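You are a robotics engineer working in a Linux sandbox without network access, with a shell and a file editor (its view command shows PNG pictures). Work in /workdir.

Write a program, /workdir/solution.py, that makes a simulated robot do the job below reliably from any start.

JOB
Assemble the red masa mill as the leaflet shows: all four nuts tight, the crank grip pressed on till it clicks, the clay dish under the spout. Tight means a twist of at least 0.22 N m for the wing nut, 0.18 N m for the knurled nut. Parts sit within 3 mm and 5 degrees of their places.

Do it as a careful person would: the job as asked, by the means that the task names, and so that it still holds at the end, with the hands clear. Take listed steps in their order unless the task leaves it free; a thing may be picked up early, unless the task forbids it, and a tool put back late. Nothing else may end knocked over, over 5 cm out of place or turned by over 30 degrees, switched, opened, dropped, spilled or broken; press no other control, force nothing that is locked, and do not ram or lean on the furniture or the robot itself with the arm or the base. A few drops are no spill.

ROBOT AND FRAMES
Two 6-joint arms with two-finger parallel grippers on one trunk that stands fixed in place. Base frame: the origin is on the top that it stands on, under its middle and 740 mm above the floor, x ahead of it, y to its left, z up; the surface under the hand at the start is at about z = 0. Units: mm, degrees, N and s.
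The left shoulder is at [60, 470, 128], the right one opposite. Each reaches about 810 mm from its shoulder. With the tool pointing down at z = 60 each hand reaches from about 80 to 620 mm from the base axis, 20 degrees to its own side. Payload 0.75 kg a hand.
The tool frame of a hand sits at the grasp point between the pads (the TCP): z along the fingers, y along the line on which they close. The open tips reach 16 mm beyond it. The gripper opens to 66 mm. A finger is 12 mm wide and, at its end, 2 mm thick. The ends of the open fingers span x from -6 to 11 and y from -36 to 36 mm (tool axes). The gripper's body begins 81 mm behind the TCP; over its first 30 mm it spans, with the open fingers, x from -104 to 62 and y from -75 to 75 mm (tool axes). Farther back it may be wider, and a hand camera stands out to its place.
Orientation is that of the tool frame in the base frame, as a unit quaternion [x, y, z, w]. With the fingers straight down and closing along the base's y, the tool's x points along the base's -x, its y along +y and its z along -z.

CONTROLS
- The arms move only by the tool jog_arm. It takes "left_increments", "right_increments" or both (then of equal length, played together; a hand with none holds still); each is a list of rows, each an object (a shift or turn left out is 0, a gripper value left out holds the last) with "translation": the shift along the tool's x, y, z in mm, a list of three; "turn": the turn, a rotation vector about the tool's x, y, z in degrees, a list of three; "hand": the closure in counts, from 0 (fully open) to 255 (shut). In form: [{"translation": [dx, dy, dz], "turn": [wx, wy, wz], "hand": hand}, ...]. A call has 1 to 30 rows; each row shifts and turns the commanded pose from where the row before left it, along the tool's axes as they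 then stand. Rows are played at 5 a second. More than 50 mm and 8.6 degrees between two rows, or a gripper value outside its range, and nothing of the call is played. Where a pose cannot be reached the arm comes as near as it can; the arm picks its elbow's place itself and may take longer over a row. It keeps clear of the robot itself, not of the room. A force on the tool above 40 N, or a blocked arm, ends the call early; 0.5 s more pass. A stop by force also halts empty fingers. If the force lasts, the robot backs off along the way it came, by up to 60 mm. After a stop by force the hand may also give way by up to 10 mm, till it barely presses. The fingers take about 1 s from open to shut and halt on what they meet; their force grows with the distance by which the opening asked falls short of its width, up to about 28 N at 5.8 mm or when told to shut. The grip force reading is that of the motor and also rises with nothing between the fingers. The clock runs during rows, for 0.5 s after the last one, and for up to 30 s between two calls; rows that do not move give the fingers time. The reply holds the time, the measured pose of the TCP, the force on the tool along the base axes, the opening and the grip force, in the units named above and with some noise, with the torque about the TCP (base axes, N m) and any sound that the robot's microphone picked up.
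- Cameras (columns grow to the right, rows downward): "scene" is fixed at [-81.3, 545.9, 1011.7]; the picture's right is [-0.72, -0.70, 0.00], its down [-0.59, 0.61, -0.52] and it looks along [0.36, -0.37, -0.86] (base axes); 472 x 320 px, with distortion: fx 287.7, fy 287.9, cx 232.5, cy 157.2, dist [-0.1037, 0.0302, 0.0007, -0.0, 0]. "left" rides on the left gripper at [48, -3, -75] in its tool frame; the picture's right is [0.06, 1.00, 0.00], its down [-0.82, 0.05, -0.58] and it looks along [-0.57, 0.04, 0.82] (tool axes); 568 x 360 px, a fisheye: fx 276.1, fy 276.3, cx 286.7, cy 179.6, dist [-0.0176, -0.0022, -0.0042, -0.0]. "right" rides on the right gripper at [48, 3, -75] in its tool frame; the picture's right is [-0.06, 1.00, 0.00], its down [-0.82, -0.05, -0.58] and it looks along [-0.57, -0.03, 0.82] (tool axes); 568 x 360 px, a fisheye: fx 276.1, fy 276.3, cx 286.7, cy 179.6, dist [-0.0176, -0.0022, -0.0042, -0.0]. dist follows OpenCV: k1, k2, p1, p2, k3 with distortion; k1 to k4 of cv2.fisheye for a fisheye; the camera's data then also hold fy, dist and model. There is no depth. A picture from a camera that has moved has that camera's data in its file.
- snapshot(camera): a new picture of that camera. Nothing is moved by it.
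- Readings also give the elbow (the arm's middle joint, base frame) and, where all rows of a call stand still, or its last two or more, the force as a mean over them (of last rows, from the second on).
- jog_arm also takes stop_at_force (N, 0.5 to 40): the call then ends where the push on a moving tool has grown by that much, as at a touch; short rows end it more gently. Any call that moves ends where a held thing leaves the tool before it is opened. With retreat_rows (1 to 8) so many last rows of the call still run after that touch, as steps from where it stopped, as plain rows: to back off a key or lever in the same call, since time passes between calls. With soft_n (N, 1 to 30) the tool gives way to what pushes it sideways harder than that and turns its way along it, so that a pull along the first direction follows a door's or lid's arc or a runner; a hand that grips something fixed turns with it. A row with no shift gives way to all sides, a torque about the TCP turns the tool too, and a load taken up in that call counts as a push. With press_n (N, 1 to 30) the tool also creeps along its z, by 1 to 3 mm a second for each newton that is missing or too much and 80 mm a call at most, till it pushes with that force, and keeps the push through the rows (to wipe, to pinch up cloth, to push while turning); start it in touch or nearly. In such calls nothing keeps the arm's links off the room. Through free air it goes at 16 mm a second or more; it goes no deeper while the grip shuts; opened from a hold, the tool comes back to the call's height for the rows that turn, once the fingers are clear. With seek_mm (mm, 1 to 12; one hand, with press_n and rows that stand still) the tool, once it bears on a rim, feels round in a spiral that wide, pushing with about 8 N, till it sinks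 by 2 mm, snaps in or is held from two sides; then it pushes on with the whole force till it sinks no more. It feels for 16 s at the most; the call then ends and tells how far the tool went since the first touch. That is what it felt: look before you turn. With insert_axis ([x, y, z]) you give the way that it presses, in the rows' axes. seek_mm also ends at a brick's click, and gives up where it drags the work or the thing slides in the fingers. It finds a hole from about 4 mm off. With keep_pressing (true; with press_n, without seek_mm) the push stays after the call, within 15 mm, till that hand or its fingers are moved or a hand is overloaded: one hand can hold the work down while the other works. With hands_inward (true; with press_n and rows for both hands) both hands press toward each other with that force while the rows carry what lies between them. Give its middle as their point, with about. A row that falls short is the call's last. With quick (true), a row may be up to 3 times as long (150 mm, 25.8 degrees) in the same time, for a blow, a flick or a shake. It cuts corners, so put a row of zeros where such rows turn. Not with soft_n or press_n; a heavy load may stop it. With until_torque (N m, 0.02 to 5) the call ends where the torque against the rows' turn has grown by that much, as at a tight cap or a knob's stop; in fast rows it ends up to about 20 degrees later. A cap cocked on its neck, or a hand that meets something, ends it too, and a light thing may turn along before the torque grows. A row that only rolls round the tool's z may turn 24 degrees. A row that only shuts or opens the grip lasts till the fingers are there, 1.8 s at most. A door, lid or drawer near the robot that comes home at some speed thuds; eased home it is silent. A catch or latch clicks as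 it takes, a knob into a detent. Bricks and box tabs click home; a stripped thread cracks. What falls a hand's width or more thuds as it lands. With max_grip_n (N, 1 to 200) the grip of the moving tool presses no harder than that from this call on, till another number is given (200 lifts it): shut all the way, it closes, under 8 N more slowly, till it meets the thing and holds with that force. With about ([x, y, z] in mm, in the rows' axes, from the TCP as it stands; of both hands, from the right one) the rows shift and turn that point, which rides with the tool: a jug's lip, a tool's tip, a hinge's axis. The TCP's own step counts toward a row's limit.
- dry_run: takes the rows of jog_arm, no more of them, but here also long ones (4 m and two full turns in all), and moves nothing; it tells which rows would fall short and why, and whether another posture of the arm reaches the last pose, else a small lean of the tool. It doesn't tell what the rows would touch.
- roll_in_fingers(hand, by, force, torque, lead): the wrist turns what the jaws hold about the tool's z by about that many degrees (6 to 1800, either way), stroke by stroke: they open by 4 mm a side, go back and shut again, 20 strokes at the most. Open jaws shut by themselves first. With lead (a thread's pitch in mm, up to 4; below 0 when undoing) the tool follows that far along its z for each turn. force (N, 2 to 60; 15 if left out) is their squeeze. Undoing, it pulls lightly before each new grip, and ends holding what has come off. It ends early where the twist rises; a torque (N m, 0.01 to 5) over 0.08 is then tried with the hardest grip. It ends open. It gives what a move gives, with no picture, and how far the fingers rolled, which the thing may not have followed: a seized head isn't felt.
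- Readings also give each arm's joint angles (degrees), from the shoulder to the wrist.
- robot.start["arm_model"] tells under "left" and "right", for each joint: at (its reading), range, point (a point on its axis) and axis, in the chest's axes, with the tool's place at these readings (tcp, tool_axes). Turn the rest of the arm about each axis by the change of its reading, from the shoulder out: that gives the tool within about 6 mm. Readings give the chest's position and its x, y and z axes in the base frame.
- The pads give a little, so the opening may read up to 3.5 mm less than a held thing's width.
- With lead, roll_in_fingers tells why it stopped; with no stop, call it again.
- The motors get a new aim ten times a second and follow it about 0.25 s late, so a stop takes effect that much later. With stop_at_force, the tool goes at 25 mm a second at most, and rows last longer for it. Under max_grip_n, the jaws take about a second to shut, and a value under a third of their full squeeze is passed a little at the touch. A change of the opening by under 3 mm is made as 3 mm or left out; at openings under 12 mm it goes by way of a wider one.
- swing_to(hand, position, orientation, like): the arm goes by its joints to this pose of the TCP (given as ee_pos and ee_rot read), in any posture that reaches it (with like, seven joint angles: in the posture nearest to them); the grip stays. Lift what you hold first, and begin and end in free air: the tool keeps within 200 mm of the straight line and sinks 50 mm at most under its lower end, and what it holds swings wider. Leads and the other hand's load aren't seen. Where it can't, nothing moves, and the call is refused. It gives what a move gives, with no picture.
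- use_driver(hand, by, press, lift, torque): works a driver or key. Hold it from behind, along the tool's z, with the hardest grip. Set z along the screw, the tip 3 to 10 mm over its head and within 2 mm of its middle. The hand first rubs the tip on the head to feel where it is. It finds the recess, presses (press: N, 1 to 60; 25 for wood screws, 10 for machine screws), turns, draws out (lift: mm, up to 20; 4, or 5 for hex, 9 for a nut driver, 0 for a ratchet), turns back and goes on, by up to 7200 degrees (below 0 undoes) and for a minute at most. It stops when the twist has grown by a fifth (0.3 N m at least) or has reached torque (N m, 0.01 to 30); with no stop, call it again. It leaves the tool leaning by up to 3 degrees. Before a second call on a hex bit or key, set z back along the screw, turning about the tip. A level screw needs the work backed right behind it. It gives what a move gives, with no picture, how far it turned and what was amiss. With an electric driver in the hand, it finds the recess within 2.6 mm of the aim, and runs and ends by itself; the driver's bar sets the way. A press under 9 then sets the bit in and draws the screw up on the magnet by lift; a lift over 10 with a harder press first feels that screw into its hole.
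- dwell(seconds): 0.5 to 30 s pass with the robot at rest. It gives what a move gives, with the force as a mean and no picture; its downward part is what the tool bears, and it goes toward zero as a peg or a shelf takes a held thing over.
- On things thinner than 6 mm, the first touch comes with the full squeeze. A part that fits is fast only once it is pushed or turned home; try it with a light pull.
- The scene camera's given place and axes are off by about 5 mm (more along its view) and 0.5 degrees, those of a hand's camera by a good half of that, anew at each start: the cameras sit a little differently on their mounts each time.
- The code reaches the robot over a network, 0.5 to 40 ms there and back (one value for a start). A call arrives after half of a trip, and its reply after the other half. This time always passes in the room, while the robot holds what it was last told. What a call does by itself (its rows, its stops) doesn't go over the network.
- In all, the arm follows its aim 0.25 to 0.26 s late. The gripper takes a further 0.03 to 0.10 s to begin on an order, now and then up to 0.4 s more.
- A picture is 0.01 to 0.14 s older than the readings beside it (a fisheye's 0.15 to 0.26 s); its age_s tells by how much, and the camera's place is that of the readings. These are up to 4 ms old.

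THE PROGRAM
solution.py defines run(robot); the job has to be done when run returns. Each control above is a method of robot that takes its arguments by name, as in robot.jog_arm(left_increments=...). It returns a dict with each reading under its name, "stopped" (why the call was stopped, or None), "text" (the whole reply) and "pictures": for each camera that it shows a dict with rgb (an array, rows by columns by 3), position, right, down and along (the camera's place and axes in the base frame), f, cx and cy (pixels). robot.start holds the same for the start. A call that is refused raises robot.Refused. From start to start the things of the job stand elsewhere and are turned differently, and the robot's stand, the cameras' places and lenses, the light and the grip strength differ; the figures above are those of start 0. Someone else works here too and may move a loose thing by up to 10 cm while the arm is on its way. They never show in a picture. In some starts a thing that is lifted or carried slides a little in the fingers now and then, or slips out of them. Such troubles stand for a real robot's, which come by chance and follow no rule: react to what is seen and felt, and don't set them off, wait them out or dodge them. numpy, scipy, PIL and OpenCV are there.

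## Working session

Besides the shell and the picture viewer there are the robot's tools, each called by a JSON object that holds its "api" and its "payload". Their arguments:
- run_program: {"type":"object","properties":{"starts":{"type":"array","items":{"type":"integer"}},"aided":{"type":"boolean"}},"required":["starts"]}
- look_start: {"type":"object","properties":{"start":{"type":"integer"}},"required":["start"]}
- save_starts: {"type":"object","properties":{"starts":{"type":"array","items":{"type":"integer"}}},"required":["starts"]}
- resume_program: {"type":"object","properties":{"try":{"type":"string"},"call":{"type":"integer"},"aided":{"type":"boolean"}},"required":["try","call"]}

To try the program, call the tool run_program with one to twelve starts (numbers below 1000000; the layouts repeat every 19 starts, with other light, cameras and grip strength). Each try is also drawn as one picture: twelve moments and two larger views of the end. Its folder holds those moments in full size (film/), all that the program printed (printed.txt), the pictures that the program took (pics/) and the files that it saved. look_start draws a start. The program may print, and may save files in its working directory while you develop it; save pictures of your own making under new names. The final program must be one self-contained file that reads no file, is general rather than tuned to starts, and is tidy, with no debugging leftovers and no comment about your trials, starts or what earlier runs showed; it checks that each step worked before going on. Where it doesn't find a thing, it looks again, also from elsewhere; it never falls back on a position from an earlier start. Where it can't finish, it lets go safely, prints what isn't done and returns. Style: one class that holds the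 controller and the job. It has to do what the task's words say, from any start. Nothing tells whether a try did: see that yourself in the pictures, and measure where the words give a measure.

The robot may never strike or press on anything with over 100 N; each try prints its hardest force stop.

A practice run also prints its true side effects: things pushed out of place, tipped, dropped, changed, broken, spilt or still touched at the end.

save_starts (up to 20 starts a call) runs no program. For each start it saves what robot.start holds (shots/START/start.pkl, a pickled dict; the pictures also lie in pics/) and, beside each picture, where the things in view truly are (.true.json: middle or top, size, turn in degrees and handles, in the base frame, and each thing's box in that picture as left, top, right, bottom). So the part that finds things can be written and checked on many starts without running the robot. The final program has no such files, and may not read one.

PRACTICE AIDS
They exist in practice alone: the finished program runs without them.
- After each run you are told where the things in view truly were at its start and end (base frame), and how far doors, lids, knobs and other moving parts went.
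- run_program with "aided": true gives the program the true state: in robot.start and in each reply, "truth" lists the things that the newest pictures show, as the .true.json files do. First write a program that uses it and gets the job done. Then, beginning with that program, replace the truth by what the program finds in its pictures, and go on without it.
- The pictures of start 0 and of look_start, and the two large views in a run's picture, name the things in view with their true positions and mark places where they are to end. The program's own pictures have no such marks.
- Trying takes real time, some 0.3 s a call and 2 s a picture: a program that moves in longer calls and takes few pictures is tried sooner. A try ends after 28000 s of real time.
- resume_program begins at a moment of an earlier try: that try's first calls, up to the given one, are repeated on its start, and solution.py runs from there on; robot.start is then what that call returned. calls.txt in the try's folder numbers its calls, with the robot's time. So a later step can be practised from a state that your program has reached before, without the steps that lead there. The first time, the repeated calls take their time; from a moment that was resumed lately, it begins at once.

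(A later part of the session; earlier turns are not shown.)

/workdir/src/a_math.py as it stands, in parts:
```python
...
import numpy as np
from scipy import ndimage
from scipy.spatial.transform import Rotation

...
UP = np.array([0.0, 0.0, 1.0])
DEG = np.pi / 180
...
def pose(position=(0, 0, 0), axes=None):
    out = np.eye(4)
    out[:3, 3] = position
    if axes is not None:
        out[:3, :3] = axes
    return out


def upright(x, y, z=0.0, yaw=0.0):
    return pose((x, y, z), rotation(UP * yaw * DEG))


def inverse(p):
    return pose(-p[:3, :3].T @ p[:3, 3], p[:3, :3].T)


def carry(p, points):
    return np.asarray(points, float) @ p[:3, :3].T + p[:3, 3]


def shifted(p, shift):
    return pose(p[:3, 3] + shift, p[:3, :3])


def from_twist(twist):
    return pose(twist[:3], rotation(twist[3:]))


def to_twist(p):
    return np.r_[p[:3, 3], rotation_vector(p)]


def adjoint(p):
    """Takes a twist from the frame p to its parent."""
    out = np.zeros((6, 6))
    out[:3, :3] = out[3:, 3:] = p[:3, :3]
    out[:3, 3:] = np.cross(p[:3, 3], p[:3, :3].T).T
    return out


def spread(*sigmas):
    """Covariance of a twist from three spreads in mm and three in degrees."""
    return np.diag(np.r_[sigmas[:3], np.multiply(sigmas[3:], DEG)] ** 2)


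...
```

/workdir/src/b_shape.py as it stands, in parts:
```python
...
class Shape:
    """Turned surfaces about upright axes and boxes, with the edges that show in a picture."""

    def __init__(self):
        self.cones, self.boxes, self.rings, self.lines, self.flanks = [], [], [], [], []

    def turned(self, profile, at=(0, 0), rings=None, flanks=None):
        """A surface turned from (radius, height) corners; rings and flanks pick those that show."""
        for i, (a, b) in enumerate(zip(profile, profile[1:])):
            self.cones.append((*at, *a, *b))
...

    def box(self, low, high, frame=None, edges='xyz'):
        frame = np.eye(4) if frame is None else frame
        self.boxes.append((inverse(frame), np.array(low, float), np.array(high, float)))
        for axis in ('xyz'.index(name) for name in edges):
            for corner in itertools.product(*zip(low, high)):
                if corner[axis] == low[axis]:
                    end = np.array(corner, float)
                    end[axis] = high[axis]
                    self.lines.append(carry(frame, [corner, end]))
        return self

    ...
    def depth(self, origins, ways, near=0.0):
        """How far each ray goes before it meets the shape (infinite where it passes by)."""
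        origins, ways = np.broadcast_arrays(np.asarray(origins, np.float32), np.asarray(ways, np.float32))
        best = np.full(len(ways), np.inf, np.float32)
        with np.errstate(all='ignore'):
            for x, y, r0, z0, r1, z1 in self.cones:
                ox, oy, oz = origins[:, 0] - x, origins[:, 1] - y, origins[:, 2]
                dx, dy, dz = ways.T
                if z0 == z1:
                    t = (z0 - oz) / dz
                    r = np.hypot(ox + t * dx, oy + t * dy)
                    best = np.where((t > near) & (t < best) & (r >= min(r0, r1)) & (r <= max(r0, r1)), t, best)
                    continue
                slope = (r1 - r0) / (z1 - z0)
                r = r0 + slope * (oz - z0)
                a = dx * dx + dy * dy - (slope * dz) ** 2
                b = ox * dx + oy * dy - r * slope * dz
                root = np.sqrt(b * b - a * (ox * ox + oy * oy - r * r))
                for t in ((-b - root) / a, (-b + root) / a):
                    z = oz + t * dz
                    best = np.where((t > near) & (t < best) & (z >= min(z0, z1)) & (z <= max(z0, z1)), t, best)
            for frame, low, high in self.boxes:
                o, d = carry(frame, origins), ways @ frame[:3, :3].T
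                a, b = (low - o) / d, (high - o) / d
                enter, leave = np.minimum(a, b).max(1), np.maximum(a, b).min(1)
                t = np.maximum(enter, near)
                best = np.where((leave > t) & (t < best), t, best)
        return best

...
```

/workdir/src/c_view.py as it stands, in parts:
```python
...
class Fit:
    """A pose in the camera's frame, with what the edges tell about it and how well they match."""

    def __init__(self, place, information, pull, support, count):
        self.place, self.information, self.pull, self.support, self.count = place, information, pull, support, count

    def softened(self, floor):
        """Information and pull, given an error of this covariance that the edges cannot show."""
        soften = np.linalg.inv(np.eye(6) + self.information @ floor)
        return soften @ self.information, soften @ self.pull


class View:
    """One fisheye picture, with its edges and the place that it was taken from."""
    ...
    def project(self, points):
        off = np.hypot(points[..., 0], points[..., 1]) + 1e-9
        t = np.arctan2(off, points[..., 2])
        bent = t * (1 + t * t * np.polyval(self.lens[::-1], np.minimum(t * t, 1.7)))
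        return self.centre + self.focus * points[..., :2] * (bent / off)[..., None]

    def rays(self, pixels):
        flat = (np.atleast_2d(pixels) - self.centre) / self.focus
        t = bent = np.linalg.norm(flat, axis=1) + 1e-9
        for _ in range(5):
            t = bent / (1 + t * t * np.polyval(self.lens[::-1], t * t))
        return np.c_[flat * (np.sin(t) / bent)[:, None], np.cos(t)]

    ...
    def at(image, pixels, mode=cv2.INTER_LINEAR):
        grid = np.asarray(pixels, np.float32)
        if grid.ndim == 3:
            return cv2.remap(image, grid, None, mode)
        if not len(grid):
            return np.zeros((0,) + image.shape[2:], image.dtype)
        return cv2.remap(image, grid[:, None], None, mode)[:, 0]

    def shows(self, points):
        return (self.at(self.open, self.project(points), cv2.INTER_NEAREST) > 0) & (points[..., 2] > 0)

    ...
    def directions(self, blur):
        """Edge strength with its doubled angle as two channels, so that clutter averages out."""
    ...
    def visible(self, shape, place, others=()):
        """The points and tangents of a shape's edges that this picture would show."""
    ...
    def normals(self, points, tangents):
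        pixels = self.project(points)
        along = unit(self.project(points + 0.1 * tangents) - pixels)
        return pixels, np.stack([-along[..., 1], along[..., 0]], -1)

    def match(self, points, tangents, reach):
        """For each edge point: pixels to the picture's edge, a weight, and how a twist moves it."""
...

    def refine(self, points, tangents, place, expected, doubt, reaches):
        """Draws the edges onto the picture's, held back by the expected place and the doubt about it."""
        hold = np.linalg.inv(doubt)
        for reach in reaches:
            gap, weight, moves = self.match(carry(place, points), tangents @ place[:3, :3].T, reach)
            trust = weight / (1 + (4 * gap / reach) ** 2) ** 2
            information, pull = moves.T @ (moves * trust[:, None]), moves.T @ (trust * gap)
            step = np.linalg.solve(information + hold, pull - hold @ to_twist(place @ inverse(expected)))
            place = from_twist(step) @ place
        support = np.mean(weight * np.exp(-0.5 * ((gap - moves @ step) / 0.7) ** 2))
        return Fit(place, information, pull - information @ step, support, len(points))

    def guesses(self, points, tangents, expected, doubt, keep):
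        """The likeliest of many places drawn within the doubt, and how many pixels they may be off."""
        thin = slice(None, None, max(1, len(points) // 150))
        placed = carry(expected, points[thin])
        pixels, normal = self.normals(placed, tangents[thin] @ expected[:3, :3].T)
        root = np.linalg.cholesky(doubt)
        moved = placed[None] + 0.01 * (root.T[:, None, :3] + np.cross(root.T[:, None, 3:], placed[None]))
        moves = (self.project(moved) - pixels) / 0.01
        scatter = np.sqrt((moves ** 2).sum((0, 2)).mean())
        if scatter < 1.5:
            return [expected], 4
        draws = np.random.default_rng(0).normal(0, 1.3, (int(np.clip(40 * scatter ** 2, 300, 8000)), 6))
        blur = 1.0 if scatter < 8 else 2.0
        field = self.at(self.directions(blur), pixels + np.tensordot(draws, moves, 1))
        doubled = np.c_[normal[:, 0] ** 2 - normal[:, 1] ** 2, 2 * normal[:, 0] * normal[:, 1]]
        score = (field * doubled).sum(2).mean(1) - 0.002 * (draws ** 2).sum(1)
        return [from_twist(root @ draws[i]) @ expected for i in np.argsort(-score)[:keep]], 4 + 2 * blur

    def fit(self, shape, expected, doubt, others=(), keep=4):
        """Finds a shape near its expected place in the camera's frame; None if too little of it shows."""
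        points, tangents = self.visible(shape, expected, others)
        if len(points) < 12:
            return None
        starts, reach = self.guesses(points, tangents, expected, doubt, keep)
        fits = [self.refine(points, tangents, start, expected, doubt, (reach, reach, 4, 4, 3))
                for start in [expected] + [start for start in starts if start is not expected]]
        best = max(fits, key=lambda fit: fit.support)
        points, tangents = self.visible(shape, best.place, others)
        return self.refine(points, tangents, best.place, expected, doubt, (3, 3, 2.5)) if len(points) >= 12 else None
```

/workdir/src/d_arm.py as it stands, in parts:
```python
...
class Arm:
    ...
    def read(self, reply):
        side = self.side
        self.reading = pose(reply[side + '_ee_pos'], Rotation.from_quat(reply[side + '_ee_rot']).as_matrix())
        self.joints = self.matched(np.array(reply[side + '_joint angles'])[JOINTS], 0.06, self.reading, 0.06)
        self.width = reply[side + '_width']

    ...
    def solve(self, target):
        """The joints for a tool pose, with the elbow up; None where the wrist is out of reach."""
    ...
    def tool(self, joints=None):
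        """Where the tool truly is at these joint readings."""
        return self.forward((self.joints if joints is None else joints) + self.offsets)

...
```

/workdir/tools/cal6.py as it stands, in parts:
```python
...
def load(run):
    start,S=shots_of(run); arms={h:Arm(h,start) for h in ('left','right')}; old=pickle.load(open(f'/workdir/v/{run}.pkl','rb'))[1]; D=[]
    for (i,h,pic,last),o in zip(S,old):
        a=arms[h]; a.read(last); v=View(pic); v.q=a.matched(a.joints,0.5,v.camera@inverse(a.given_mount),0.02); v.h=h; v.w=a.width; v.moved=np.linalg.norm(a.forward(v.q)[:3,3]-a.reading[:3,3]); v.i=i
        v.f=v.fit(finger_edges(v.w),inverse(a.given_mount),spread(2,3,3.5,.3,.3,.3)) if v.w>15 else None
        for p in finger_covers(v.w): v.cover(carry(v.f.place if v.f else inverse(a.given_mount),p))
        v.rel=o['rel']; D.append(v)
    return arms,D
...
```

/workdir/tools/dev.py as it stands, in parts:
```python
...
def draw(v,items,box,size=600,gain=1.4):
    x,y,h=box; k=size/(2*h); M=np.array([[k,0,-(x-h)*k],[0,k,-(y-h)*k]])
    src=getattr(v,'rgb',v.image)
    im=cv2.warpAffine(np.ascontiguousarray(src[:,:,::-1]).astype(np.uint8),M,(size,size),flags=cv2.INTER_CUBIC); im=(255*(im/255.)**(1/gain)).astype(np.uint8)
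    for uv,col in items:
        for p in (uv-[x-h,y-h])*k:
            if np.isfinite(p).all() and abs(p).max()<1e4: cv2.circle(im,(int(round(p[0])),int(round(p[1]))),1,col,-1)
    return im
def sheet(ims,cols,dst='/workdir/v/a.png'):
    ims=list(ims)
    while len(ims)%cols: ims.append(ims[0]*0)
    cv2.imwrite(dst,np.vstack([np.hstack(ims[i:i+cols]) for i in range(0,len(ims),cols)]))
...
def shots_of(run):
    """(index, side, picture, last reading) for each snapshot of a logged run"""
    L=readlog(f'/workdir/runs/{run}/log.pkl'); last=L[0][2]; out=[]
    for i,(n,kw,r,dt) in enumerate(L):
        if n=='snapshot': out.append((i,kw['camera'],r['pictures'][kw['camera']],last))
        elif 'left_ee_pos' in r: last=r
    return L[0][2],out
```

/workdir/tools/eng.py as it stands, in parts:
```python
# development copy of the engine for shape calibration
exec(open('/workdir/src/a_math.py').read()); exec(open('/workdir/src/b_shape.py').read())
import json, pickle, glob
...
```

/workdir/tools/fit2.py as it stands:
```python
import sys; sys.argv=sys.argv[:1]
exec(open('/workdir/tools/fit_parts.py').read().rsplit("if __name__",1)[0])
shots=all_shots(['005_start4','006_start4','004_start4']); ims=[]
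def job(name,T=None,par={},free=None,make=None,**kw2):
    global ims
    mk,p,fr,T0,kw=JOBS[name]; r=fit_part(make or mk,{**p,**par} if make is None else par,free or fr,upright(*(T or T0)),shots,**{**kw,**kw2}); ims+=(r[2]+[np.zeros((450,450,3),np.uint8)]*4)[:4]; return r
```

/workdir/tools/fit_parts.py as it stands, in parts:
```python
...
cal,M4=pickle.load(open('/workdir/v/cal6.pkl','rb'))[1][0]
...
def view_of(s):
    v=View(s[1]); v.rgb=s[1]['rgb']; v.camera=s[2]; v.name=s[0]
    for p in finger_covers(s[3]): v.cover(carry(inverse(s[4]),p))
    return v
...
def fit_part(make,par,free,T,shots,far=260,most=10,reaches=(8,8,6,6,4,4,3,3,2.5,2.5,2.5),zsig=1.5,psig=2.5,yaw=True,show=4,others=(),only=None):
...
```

View /workdir/v/a.png

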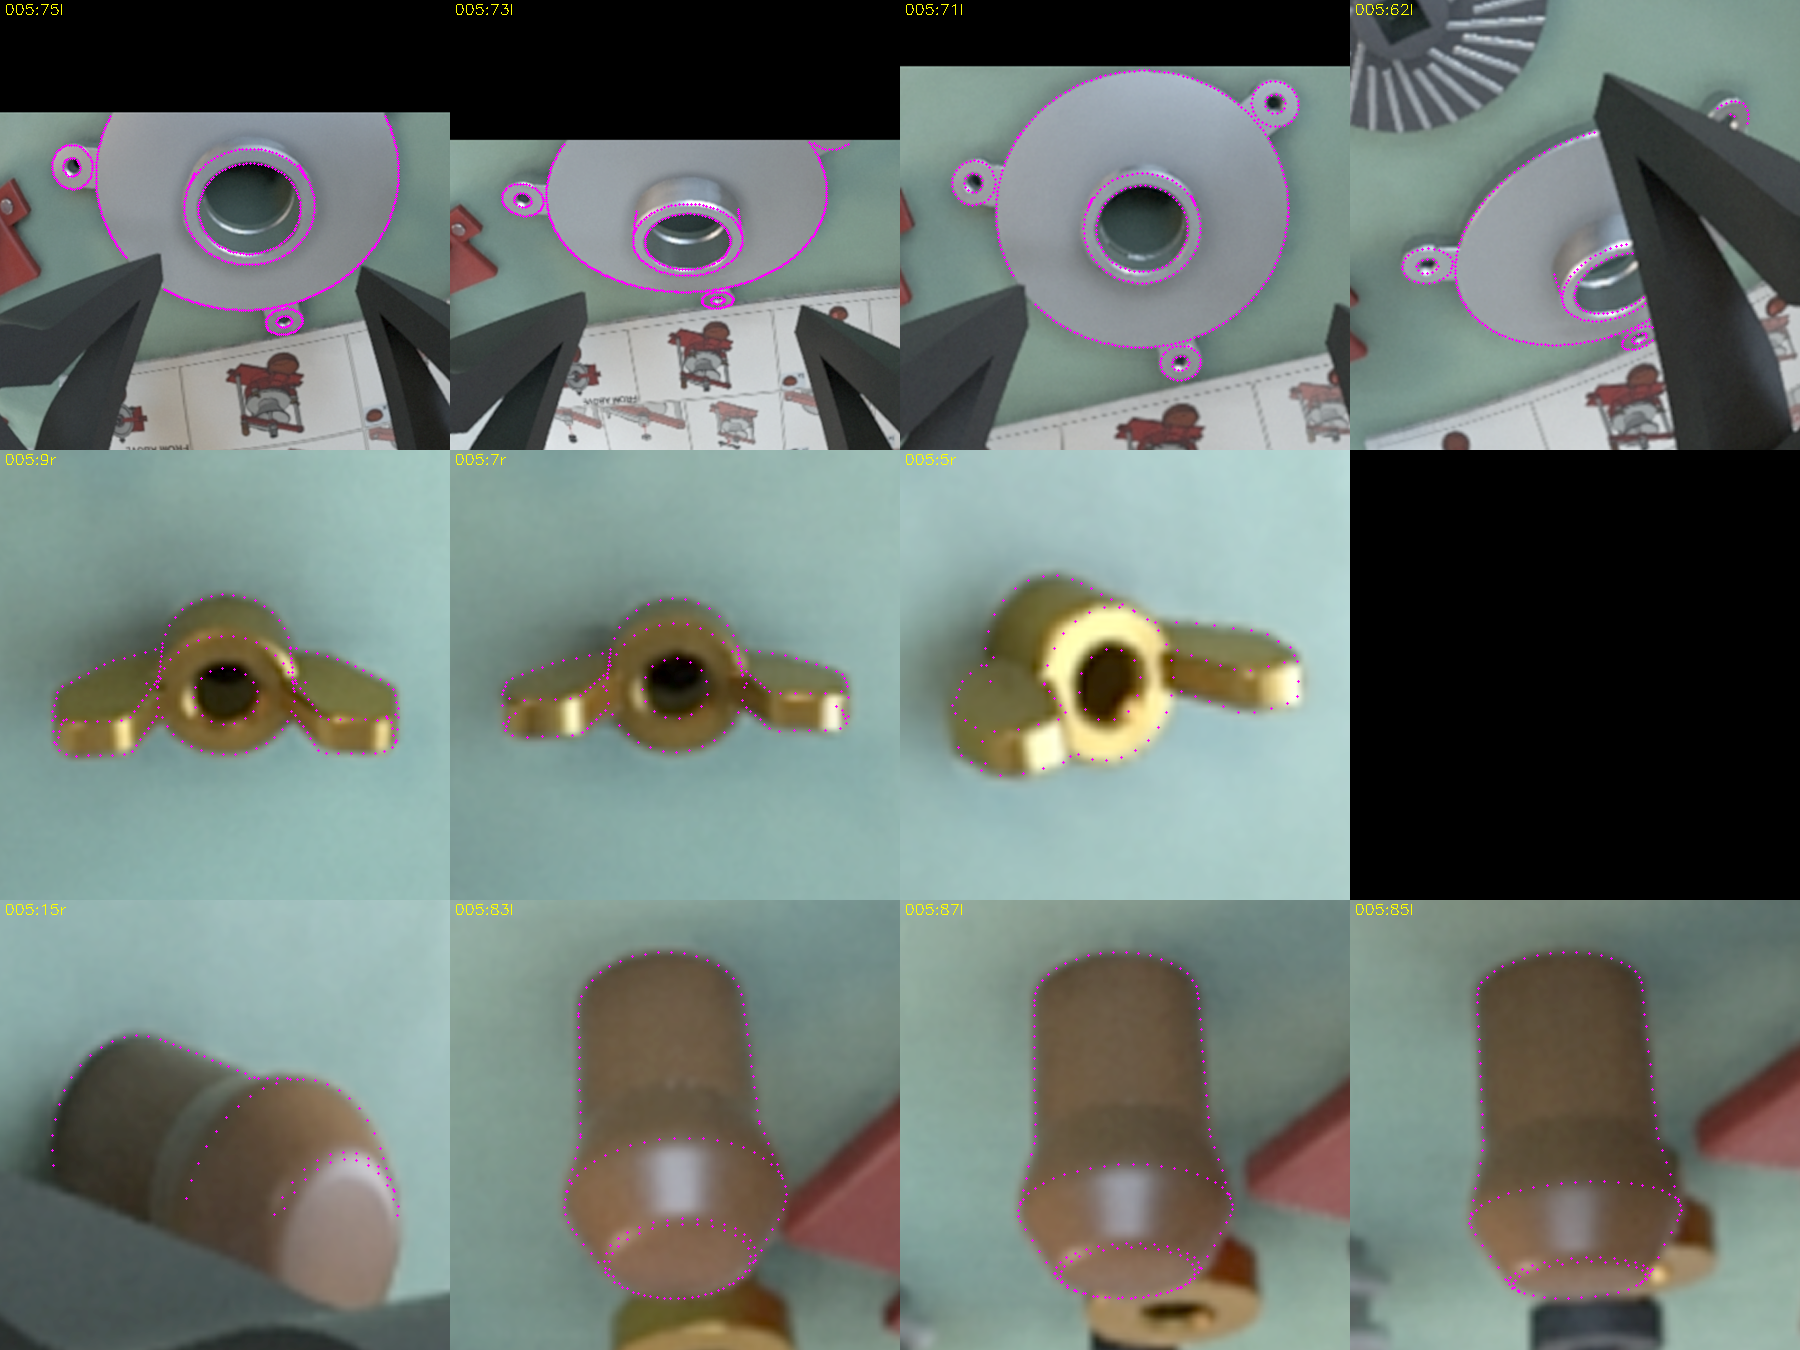

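```bash
cd /workdir
cat > /tmp/j.py <<'E'
exec(open('/workdir/tools/fit2.py').read())
start,S=shots_of('004_start4'); arms={h:Arm(h,start) for h in cal}
for h in arms: arms[h].offsets,arms[h].mount=cal[h]
ims=[]
def wire(secs):
    L=[]
    R=[np.array([(x0,y0,z),(x1,y0,z),(x1,y1,z),(x0,y1,z)],float) for z,x0,x1,y0,y1 in secs]
    for r in R: L+=[np.linspace(r[i],r[(i+1)%4],25) for i in range(4)]
    for a,b in zip(R,R[1:]): L+=[np.linspace(a[i],b[i],25) for i in range(4)]
    return np.vstack(L)
for i,h,pic,last in S:
    for a in arms.values(): a.read(last)
    if h!='left': continue
    v=View(pic); v.rgb=pic['rgb']; rel=inverse(arms['left'].tool()@arms['left'].mount)@arms['right'].tool(); w=arms['right'].width
    print(i,w,inverse(rel)[:3,3])
    F=wire([(16,-.7,9.3,0,2),(-26,-16,24,4.2,20.3),(-46,-23,32,6.3,28),(-81,-25,32,6,36)])
    P=[(np.vstack([F*(1,s,1)+(0,s*w/2,0) for s in (1,-1)]),(255,0,255)),(wire([(-81,-25,32,-75,75),(-111,-25,32,-75,75)]),(0,255,255)),(wire([(-72,34,62,-14,14),(-111,34,62,-14,14)]),(0,255,0)),(wire([(-95,-104,-25,-25,25),(-150,-104,-25,-25,25)]),(0,0,255)),(wire([(-111,-30,30,-35,35),(-200,-30,30,-35,35)]),(255,255,0))]
    uv=v.project(carry(rel,np.vstack([p for p,c in P]))); c=(uv.max(0)+uv.min(0))/2; hh=(uv.max(0)-uv.min(0)).max()/2*1.05
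    ims.append(draw(v,[(v.project(carry(rel,p)),col) for p,col in P],(c[0],c[1],hh),800,2.2))
sheet(ims[:4],2)
E
python /tmp/j.py
```

```text
4 66.1 [ 59.77 330.29 -85.17]
6 66.1 [-329.08   63.89  -88.07]
8 0.0 [-330.04   62.11  -90.01]
11 0.0 [ 59.77 330.77 -89.82]
16 66.1 [-10.85 368.15 -68.49]
18 66.1 [-27.64 399.74 -19.02]
20 66.1 [-53.05 423.23  -1.12]
22 66.1 [-82.11 436.87  -6.28]
24 66.1 [-109.46  434.64  -16.23]
26 66.1 [ -1.64 521.65  23.83]
28 66.1 [ 83.51 472.68  51.39]
30 66.1 [-77.79 567.55  34.35]
32 66.1 [ 14.13 337.68 -14.13]
```

View /workdir/v/a.png

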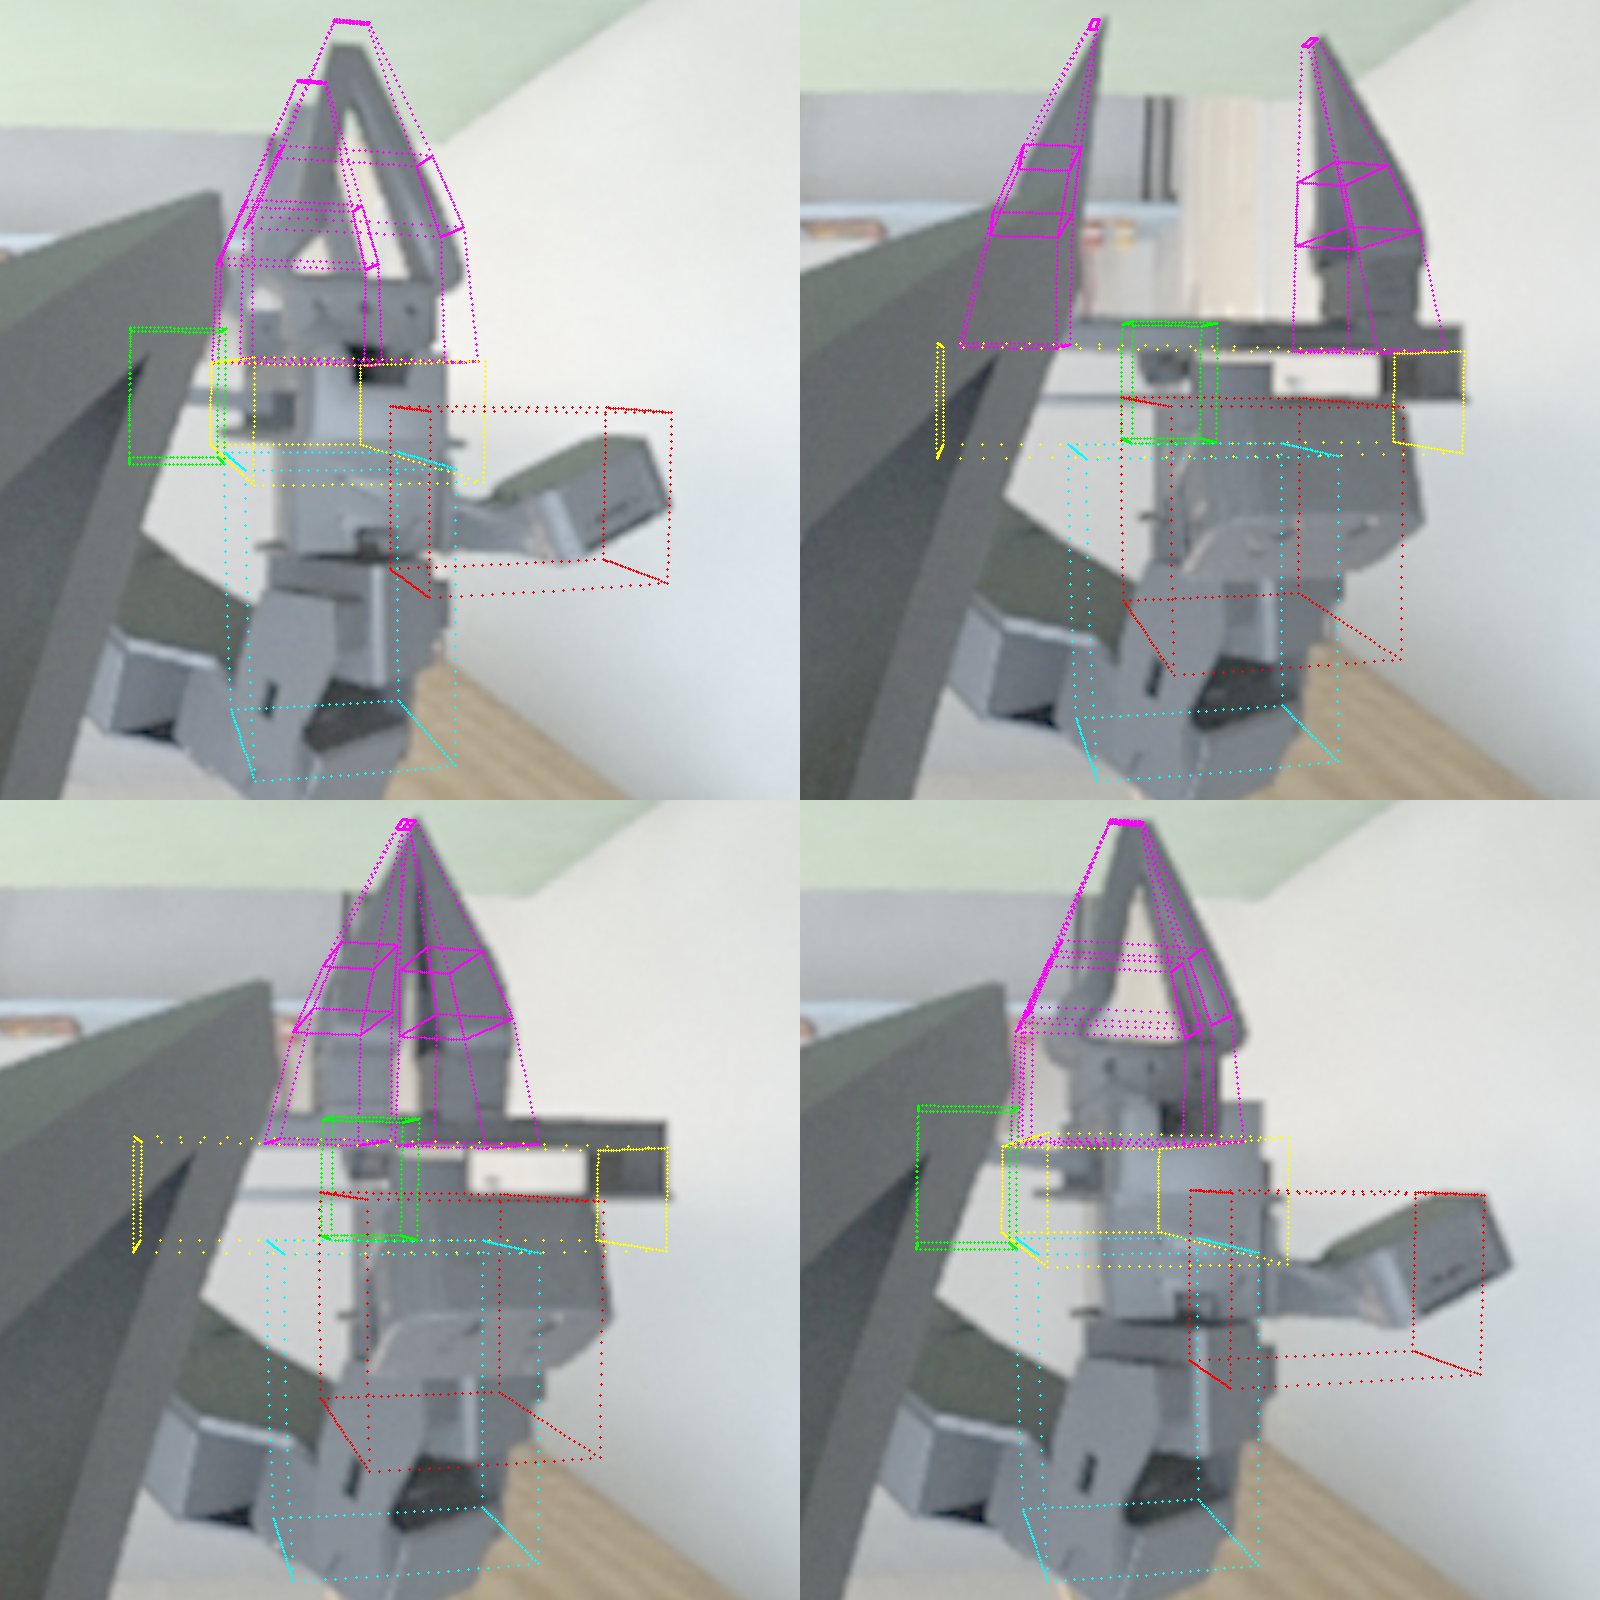

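```bash
cd /workdir && mkdir -p old && cp -r src old/src1 && python - <<'E'
import re
s=open('src/a_math.py').read()
s=s.replace("from scipy import ndimage\nfrom scipy.spatial.transform import Rotation","from scipy.spatial import ConvexHull, cKDTree\nfrom scipy.spatial.transform import Rotation")
s=s.replace('''def from_twist(twist):''','''def raised(p, height):
    return shifted(p, UP * height)


def spun(p, angle):
    """The pose turned about its own z axis."""
    return p @ upright(0, 0, 0, angle)


def from_twist(twist):''')
open('src/a_math.py','w').write(s)

s=open('src/b_shape.py').read()
s=s.replace('"""Turned surfaces about upright axes and boxes, with the edges that show in a picture."""','"""Turned surfaces about upright axes and convex solids, with the edges that show in a picture."""')
s=s.replace("self.cones, self.boxes, self.rings","self.cones, self.solids, self.rings")
s=s.replace('''    def box(self, low, high, frame=None, edges='xyz'):
        frame = np.eye(4) if frame is None else frame
        self.boxes.append((inverse(frame), np.array(low, float), np.array(high, float)))
''','''    def solid(self, corners):
        hull = ConvexHull(corners)
        self.solids.append((np.unique(hull.equations.round(5), axis=0), hull.points[hull.simplices]))
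        return self

    def box(self, low, high, frame=None, edges='xyz'):
        frame = np.eye(4) if frame is None else frame
        self.solid(carry(frame, list(itertools.product(*zip(low, high)))))
''')
s=s.replace('''            for frame, low, high in self.boxes:
                o, d = carry(frame, origins), ways @ frame[:3, :3].T
                a, b = (low - o) / d, (high - o) / d
                enter, leave = np.minimum(a, b).max(1), np.maximum(a, b).min(1)
                t = np.maximum(enter, near)
                best = np.where((leave > t) & (t < best), t, best)
''','''            for planes, _ in self.solids:
                facing = ways @ planes[:, :3].T + 1e-9
                t = -(origins @ planes[:, :3].T + planes[:, 3]) / facing
                enter, leave = np.where(facing < 0, t, near).max(1), np.where(facing > 0, t, np.inf).min(1)
                t = np.maximum(enter, near)
                best = np.where((leave > t) & (t < best), t, best)
''')
s=s.rstrip('\n')+'''

    def cloud(self, step):
        """Points all over the surface, about a step apart."""
        patches = []
        for x, y, r0, z0, r1, z1 in self.cones:
            a, share = np.meshgrid(np.linspace(0, 2 * np.pi, int(12 * max(r0, r1) / step) + 6),
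                                   np.linspace(0, 1, int(2 * np.hypot(r1 - r0, z1 - z0) / step) + 2))
            r = r0 + share * (r1 - r0)
            patches.append(np.dstack([x + r * np.cos(a), y + r * np.sin(a), z0 + share * (z1 - z0)]))
        for a, b, c in (triangle for _, triangles in self.solids for triangle in triangles):
            u, v = np.meshgrid(*(np.linspace(0, 1, int(2 * np.linalg.norm(side) / step) + 2) for side in (b - a, c - a)))
            patches.append((a + u[..., None] * (b - a) + v[..., None] * (c - a))[u + v <= 1])
        corners = [triangles.reshape(-1, 3) for _, triangles in self.solids]
        points = np.vstack(corners + [patch.reshape(-1, 3) for patch in patches])
        return points[np.unique(np.floor(points / step).astype(int) @ (1 << 24, 1 << 12, 1), return_index=True)[1]]
'''
open('src/b_shape.py','w').write(s)

s=open('src/c_view.py').read()
s=s.replace('''    """A pose in the camera's frame, with what the edges tell about it and how well they match."""

    def __init__(self, place, information, pull, support, count):
        self.place, self.information, self.pull, self.support, self.count = place, information, pull, support, count

    def softened(self, floor):
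        """Information and pull, given an error of this covariance that the edges cannot show."""
        soften = np.linalg.inv(np.eye(6) + self.information @ floor)
        return soften @ self.information, soften @ self.pull
''','''    """A pose in the camera's frame, what the edges tell about a twist of it, and how well they match."""

    def __init__(self, place, information, pull, support, points):
        self.place, self.information, self.pull, self.support, self.points = place, information, pull, support, points

    def evidence(self, expected):
        """Information and pull on a twist of the expected pose, allowing for edges that are slightly off."""
        middle, size = self.points.mean(0), np.sqrt(self.points.var(0).sum())
        sight = (inverse(self.place)[:3, 3] - middle) * 0.25 / size
        floor = spread(0.15, 0.15, 0.15, *[0.15 / size / DEG] * 3)
        floor[:3, :3] += np.outer(sight, sight)
        about = adjoint(pose(middle))
        soften = np.linalg.inv(np.eye(6) + self.information @ about @ floor @ about.T)
        return soften @ self.information, soften @ (self.information @ to_twist(inverse(expected) @ self.place) + self.pull)
''')
a=s.index('    def refine('); 
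s=s[:a]+'''    def refine(self, points, tangents, place, expected, doubt, reaches):
        """Draws the edges onto the picture's, held back by the expected place and the doubt about it."""
        hold = np.linalg.inv(doubt)
        for reach in reaches:
            gap, weight, moves = self.match(carry(place, points), tangents @ place[:3, :3].T, reach)
            moves = moves @ adjoint(place)
            trust = weight / (1 + (4 * gap / reach) ** 2) ** 2
            information, pull = moves.T @ (moves * trust[:, None]), moves.T @ (trust * gap)
            step = np.linalg.solve(information + hold, pull - hold @ to_twist(inverse(expected) @ place))
            place = place @ from_twist(step)
        support = np.mean(weight * np.exp(-0.5 * ((gap - moves @ step) / 0.7) ** 2))
        return Fit(place, information, pull - information @ step, support, points)

    def guesses(self, points, tangents, expected, doubt, keep):
        """The likeliest of many places drawn within the doubt, and how many pixels they may be off."""
        thin = slice(None, None, max(1, len(points) // 150))
        points, tangents, root = points[thin], tangents[thin], np.linalg.cholesky(doubt)
        pixels, normal = self.normals(carry(expected, points), tangents @ expected[:3, :3].T)
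        moves = np.array([self.project(carry(expected @ from_twist(0.01 * twist), points)) - pixels for twist in root.T]) / 0.01
        scatter = np.sqrt((moves ** 2).sum((0, 2)).mean())
        if scatter < 1.5:
            return [], 4
        draws = np.random.default_rng(0).normal(0, 1.3, (int(np.clip(40 * scatter ** 2, 300, 8000)), 6))
        blur = 1.0 if scatter < 8 else 2.0
        field = self.at(self.directions(blur), pixels + np.tensordot(draws, moves, 1))
        doubled = np.c_[normal[:, 0] ** 2 - normal[:, 1] ** 2, 2 * normal[:, 0] * normal[:, 1]]
        score = (field * doubled).sum(2).mean(1) - 0.002 * (draws ** 2).sum(1)
        return [expected @ from_twist(root @ draws[i]) for i in np.argsort(-score)[:keep]], 4 + 2 * blur

    def fit(self, shape, expected, doubt, others=(), keep=4):
        """Finds a shape near its expected place in the camera's frame; None if too little of it shows."""
        points, tangents = self.visible(shape, expected, others)
        if len(points) < 12:
            return None
        doubt = doubt + spread(0.2, 0.2, 0.2, 0.1, 0.1, 0.1)
        starts, reach = self.guesses(points, tangents, expected, doubt, keep)
        best = max((self.refine(points, tangents, start, expected, doubt, (reach, reach, 4, 4, 3))
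                    for start in [expected] + starts), key=lambda fit: fit.support)
        points, tangents = self.visible(shape, best.place, others)
        return self.refine(points, tangents, best.place, expected, doubt, (3, 3, 2.5)) if len(points) >= 12 else None


class Belief:
    """A Kalman filter over attributes of the arms and things: poses, or the six offsets of an arm."""

    def __init__(self, unknowns):
        self.slots = {unknown: slice(6 * i, 6 * i + 6) for i, unknown in enumerate(unknowns)}
        self.covariance = np.zeros((6 * len(unknowns),) * 2)

    def reset(self, unknown, doubt):
        slot = self.slots[unknown]
        self.covariance[slot] = self.covariance[:, slot] = 0
        self.covariance[slot, slot] = doubt

    def loosen(self, unknown, doubt):
        self.covariance[self.slots[unknown], self.slots[unknown]] += doubt

    def dependence(self, terms):
        matrix = np.zeros((6, len(self.covariance)))
        for unknown, block in terms:
            matrix[:, self.slots[unknown]] += block
        return matrix

    def doubt(self, dependence):
        return dependence @ self.covariance @ dependence.T

    def surprise(self, dependence, information, pull):
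        """By how many standard deviations this evidence would move what it is about."""
        doubt = self.doubt(dependence)
        weights = np.linalg.solve(np.eye(6) + information @ doubt, pull)
        return np.sqrt(max(weights @ doubt @ weights, 0))

    def update(self, dependence, information, pull):
        gain = self.covariance @ dependence.T @ np.linalg.inv(np.eye(6) + information @ self.doubt(dependence))
        steps, covariance = gain @ pull, self.covariance - gain @ information @ dependence @ self.covariance
        self.covariance = (covariance + covariance.T) / 2
        for (owner, name), slot in self.slots.items():
            if steps[slot].any():
                value = getattr(owner, name)
                setattr(owner, name, value + steps[slot] if value.ndim == 1 else value @ from_twist(steps[slot]))
'''
open('src/c_view.py','w').write(s)
E
python - <<'E'
import pickle,numpy as np
s=pickle.load(open('/workdir/shots/4/start.pkl','rb'))
print(s.keys()); print(s['arm_model']['left']['range']); print(s['arm_model']['left']['at'], s['arm_model']['left']['point'],s['arm_model']['left']['axis'])
E
cat > /tmp/j.py <<'E'
exec(open('/workdir/tools/dev.py').read())
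start,S=shots_of('006_start4')
par,R=pickle.load(open('/workdir/v/cal6.pkl','rb')); print({k:round(v,1) for k,v in par.items()})
ims=[]
for k in (0,7,15,30,38,44):
    v=View(S[k][2]); v.rgb=S[k][2]['rgb']; ims.append(draw(v,[],(284,150,170),600))
sheet(ims,3)
E
python /tmp/j.py
```

```text
dict_keys(['stopped', 'text', 'time_s', 'left_ee_pos', 'left_ee_rot', 'left_force', 'left_wrist_torque', 'left_width', 'left_grasp_force', 'left_joint angles', 'left_elbow', 'right_ee_pos', 'right_ee_rot', 'right_force', 'right_wrist_torque', 'right_width', 'right_grasp_force', 'right_joint angles', 'right_elbow', 'chest position', 'chest axes', 'head pan, tilt', 'pictures', 'arm_model'])
[[-175.0, 175.0], [-104.0, 70.0], [0.0, 0.0], [2.0, 178.0], [-175.0, 175.0], [-105.0, 126.0], [-175.0, 175.0]]
[50.07, 9.5, 0.0, 62.84, 0.04, 108.26, 49.99] [[60.0, 470.0, -48.0], [60.0, 470.0, 0.0], [60.0, 470.0, 0.0], [129.5, 387.0, 286.1], [251.8, 240.8, 346.7], [313.0, 167.8, 377.1], [312.2, 168.6, 272.3]] [[0.0, 0.0, -1.0], [0.7668, 0.6419, 0.0], [0.0, 0.0, 0.0], [0.7668, 0.6419, 0.0], [-0.6116, 0.7307, -0.3033], [0.7669, 0.6417, -0.0006], [0.0072, -0.0077, 0.9999]]
{'ro': np.float64(74.0), 'rl': 70, 'ri': np.float64(59.8), 'zr': np.float64(87.8), 'zl': np.float64(90.8), 'zh': np.float64(59.1), 'rh': np.float64(11.0), 'zu': np.float64(48.0), 'rb': np.float64(13.2), 'zb': np.float64(87.1), 'zbl': 73, 'rs': np.float64(2.8), 'zt': np.float64(114.1), 'Rs': np.float64(86.4), 'xf': np.float64(51.4), 'yf': np.float64(121.7), 'zf': np.float64(6.3), 'yp': np.float64(108.4), 'rp': np.float64(7.3), 'zps': np.float64(178.7), 'rpp': np.float64(4.0), 'zpt': np.float64(196.7), 'xt': np.float64(11.9), 'yt': np.float64(142.1), 'zta': np.float64(4.2), 'xs': 103, 'ys': 30, 'zs': 67, 'rped': 40, 'rpf': 13, 'zpf':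 21, 'rlo': np.float64(75.0)}
```

View /workdir/v/a.png

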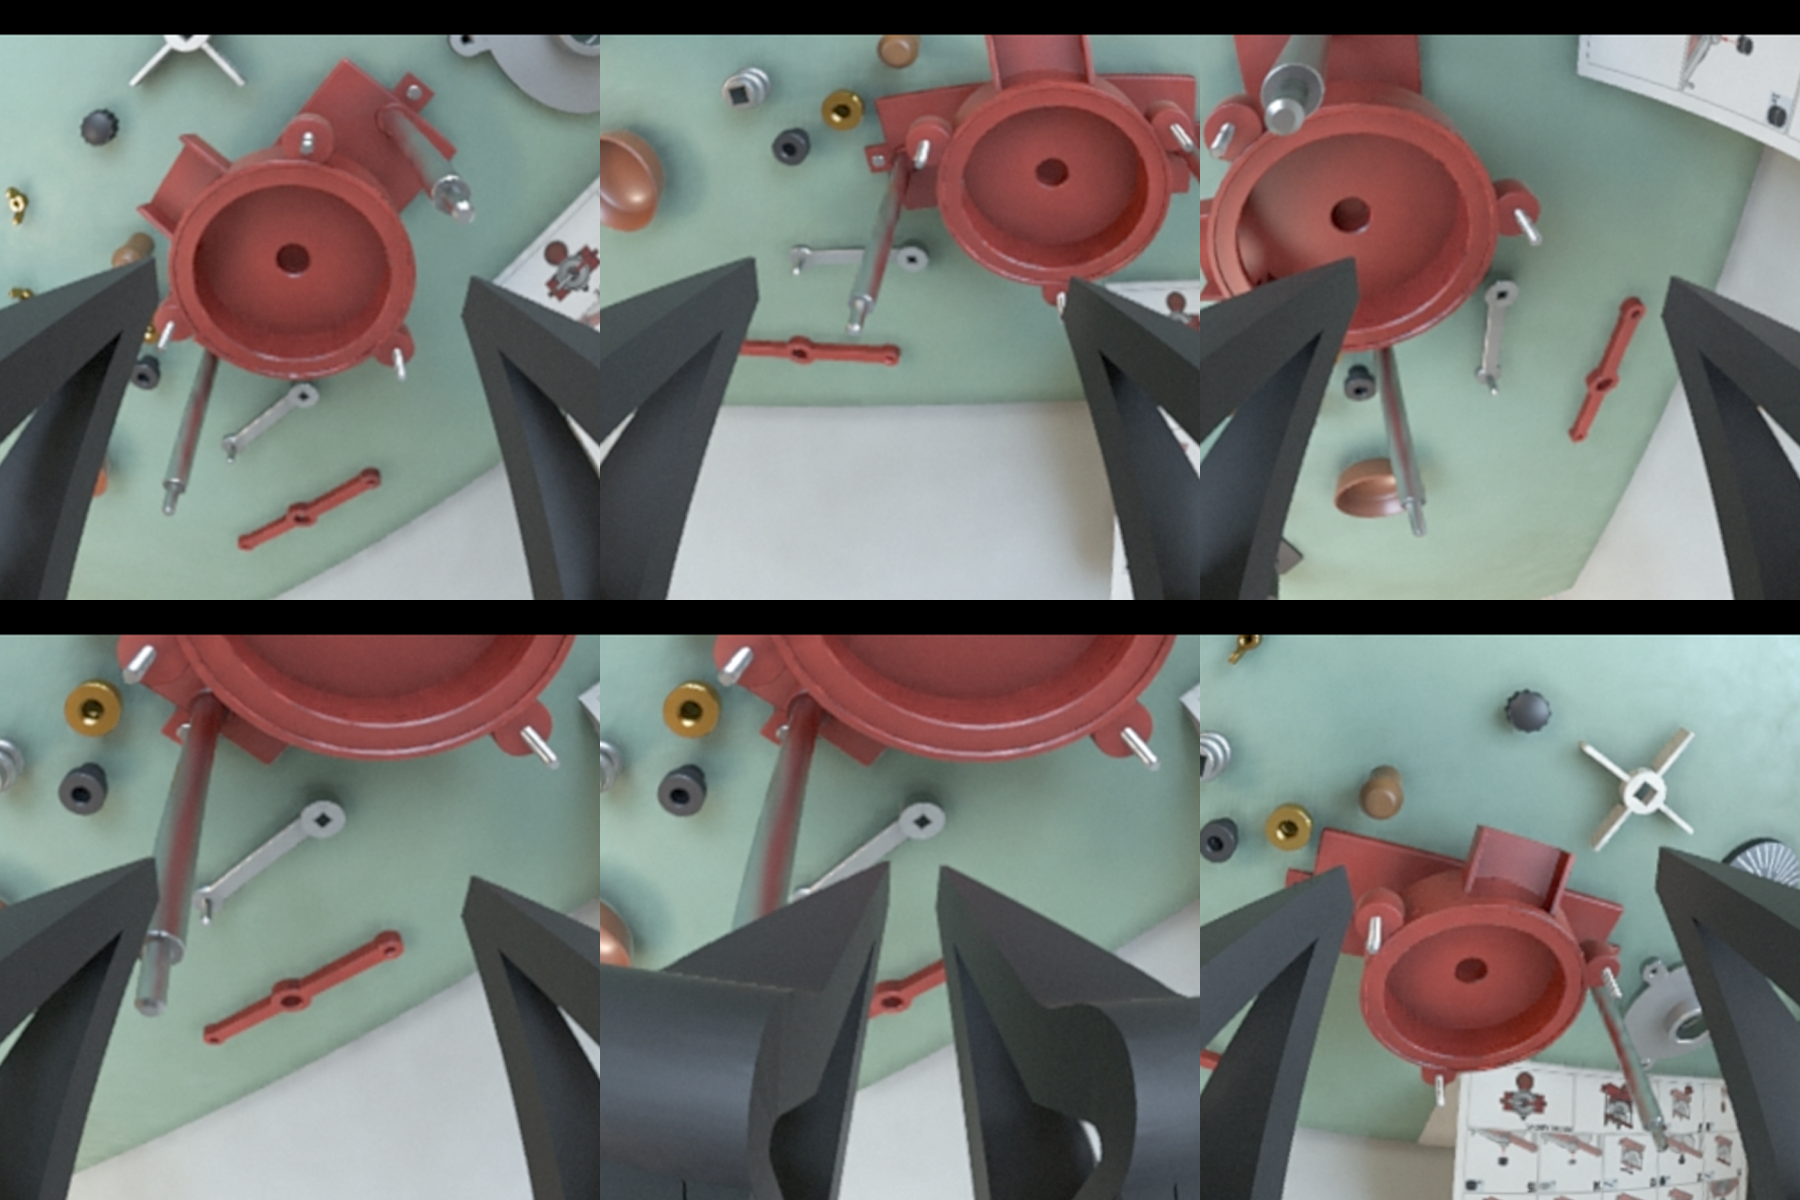

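```bash
cd /workdir && cat > /tmp/j.py <<'E'
exec(open('/workdir/tools/fit2.py').read())
start,S=shots_of('006_start4')
s=[x for x in shots if x[0]==f'006:{S[44][0]}{S[44][1][0]}'][0]; v=view_of(s)
r=v.camera[:3,:3]@v.rays([284-170+328*340/600,150-170+110*340/600])[0]; p=v.camera[:3,3]+r*(15-v.camera[2,3])/r[2]; print(p)
job('knurled',(p[0],p[1],0,0),dict(r=14,h=18,hd=21),reaches=(10,10,8,8,6,4,3,3,3),show=8)
r=fit_part(knurled,dict(r=14,h=18,hd=21),'r h',upright(p[0],p[1]),shots,yaw=False,zsig=.3,show=8,far=300)
sheet(r[2],4)
E
python /tmp/j.py
```

```text
[222.85  72.66  15.  ]
knurled r=13.8 h=15.3 | at [224.1  74.    0.1] d [1.2 1.3 0.1] sz 0.2 yaw 0.0 sup [0.4 0.2 0.3 0.5 0.5 0.5]
knurled r=13.7 h=17.3(0.3) | at [224.1  74.1   0. ] d [1.2 1.4 0. ] sz 0.2 yaw 0.0 sup [0.3 0.2 0.3 0.4 0.4 0.4 0.4]
```

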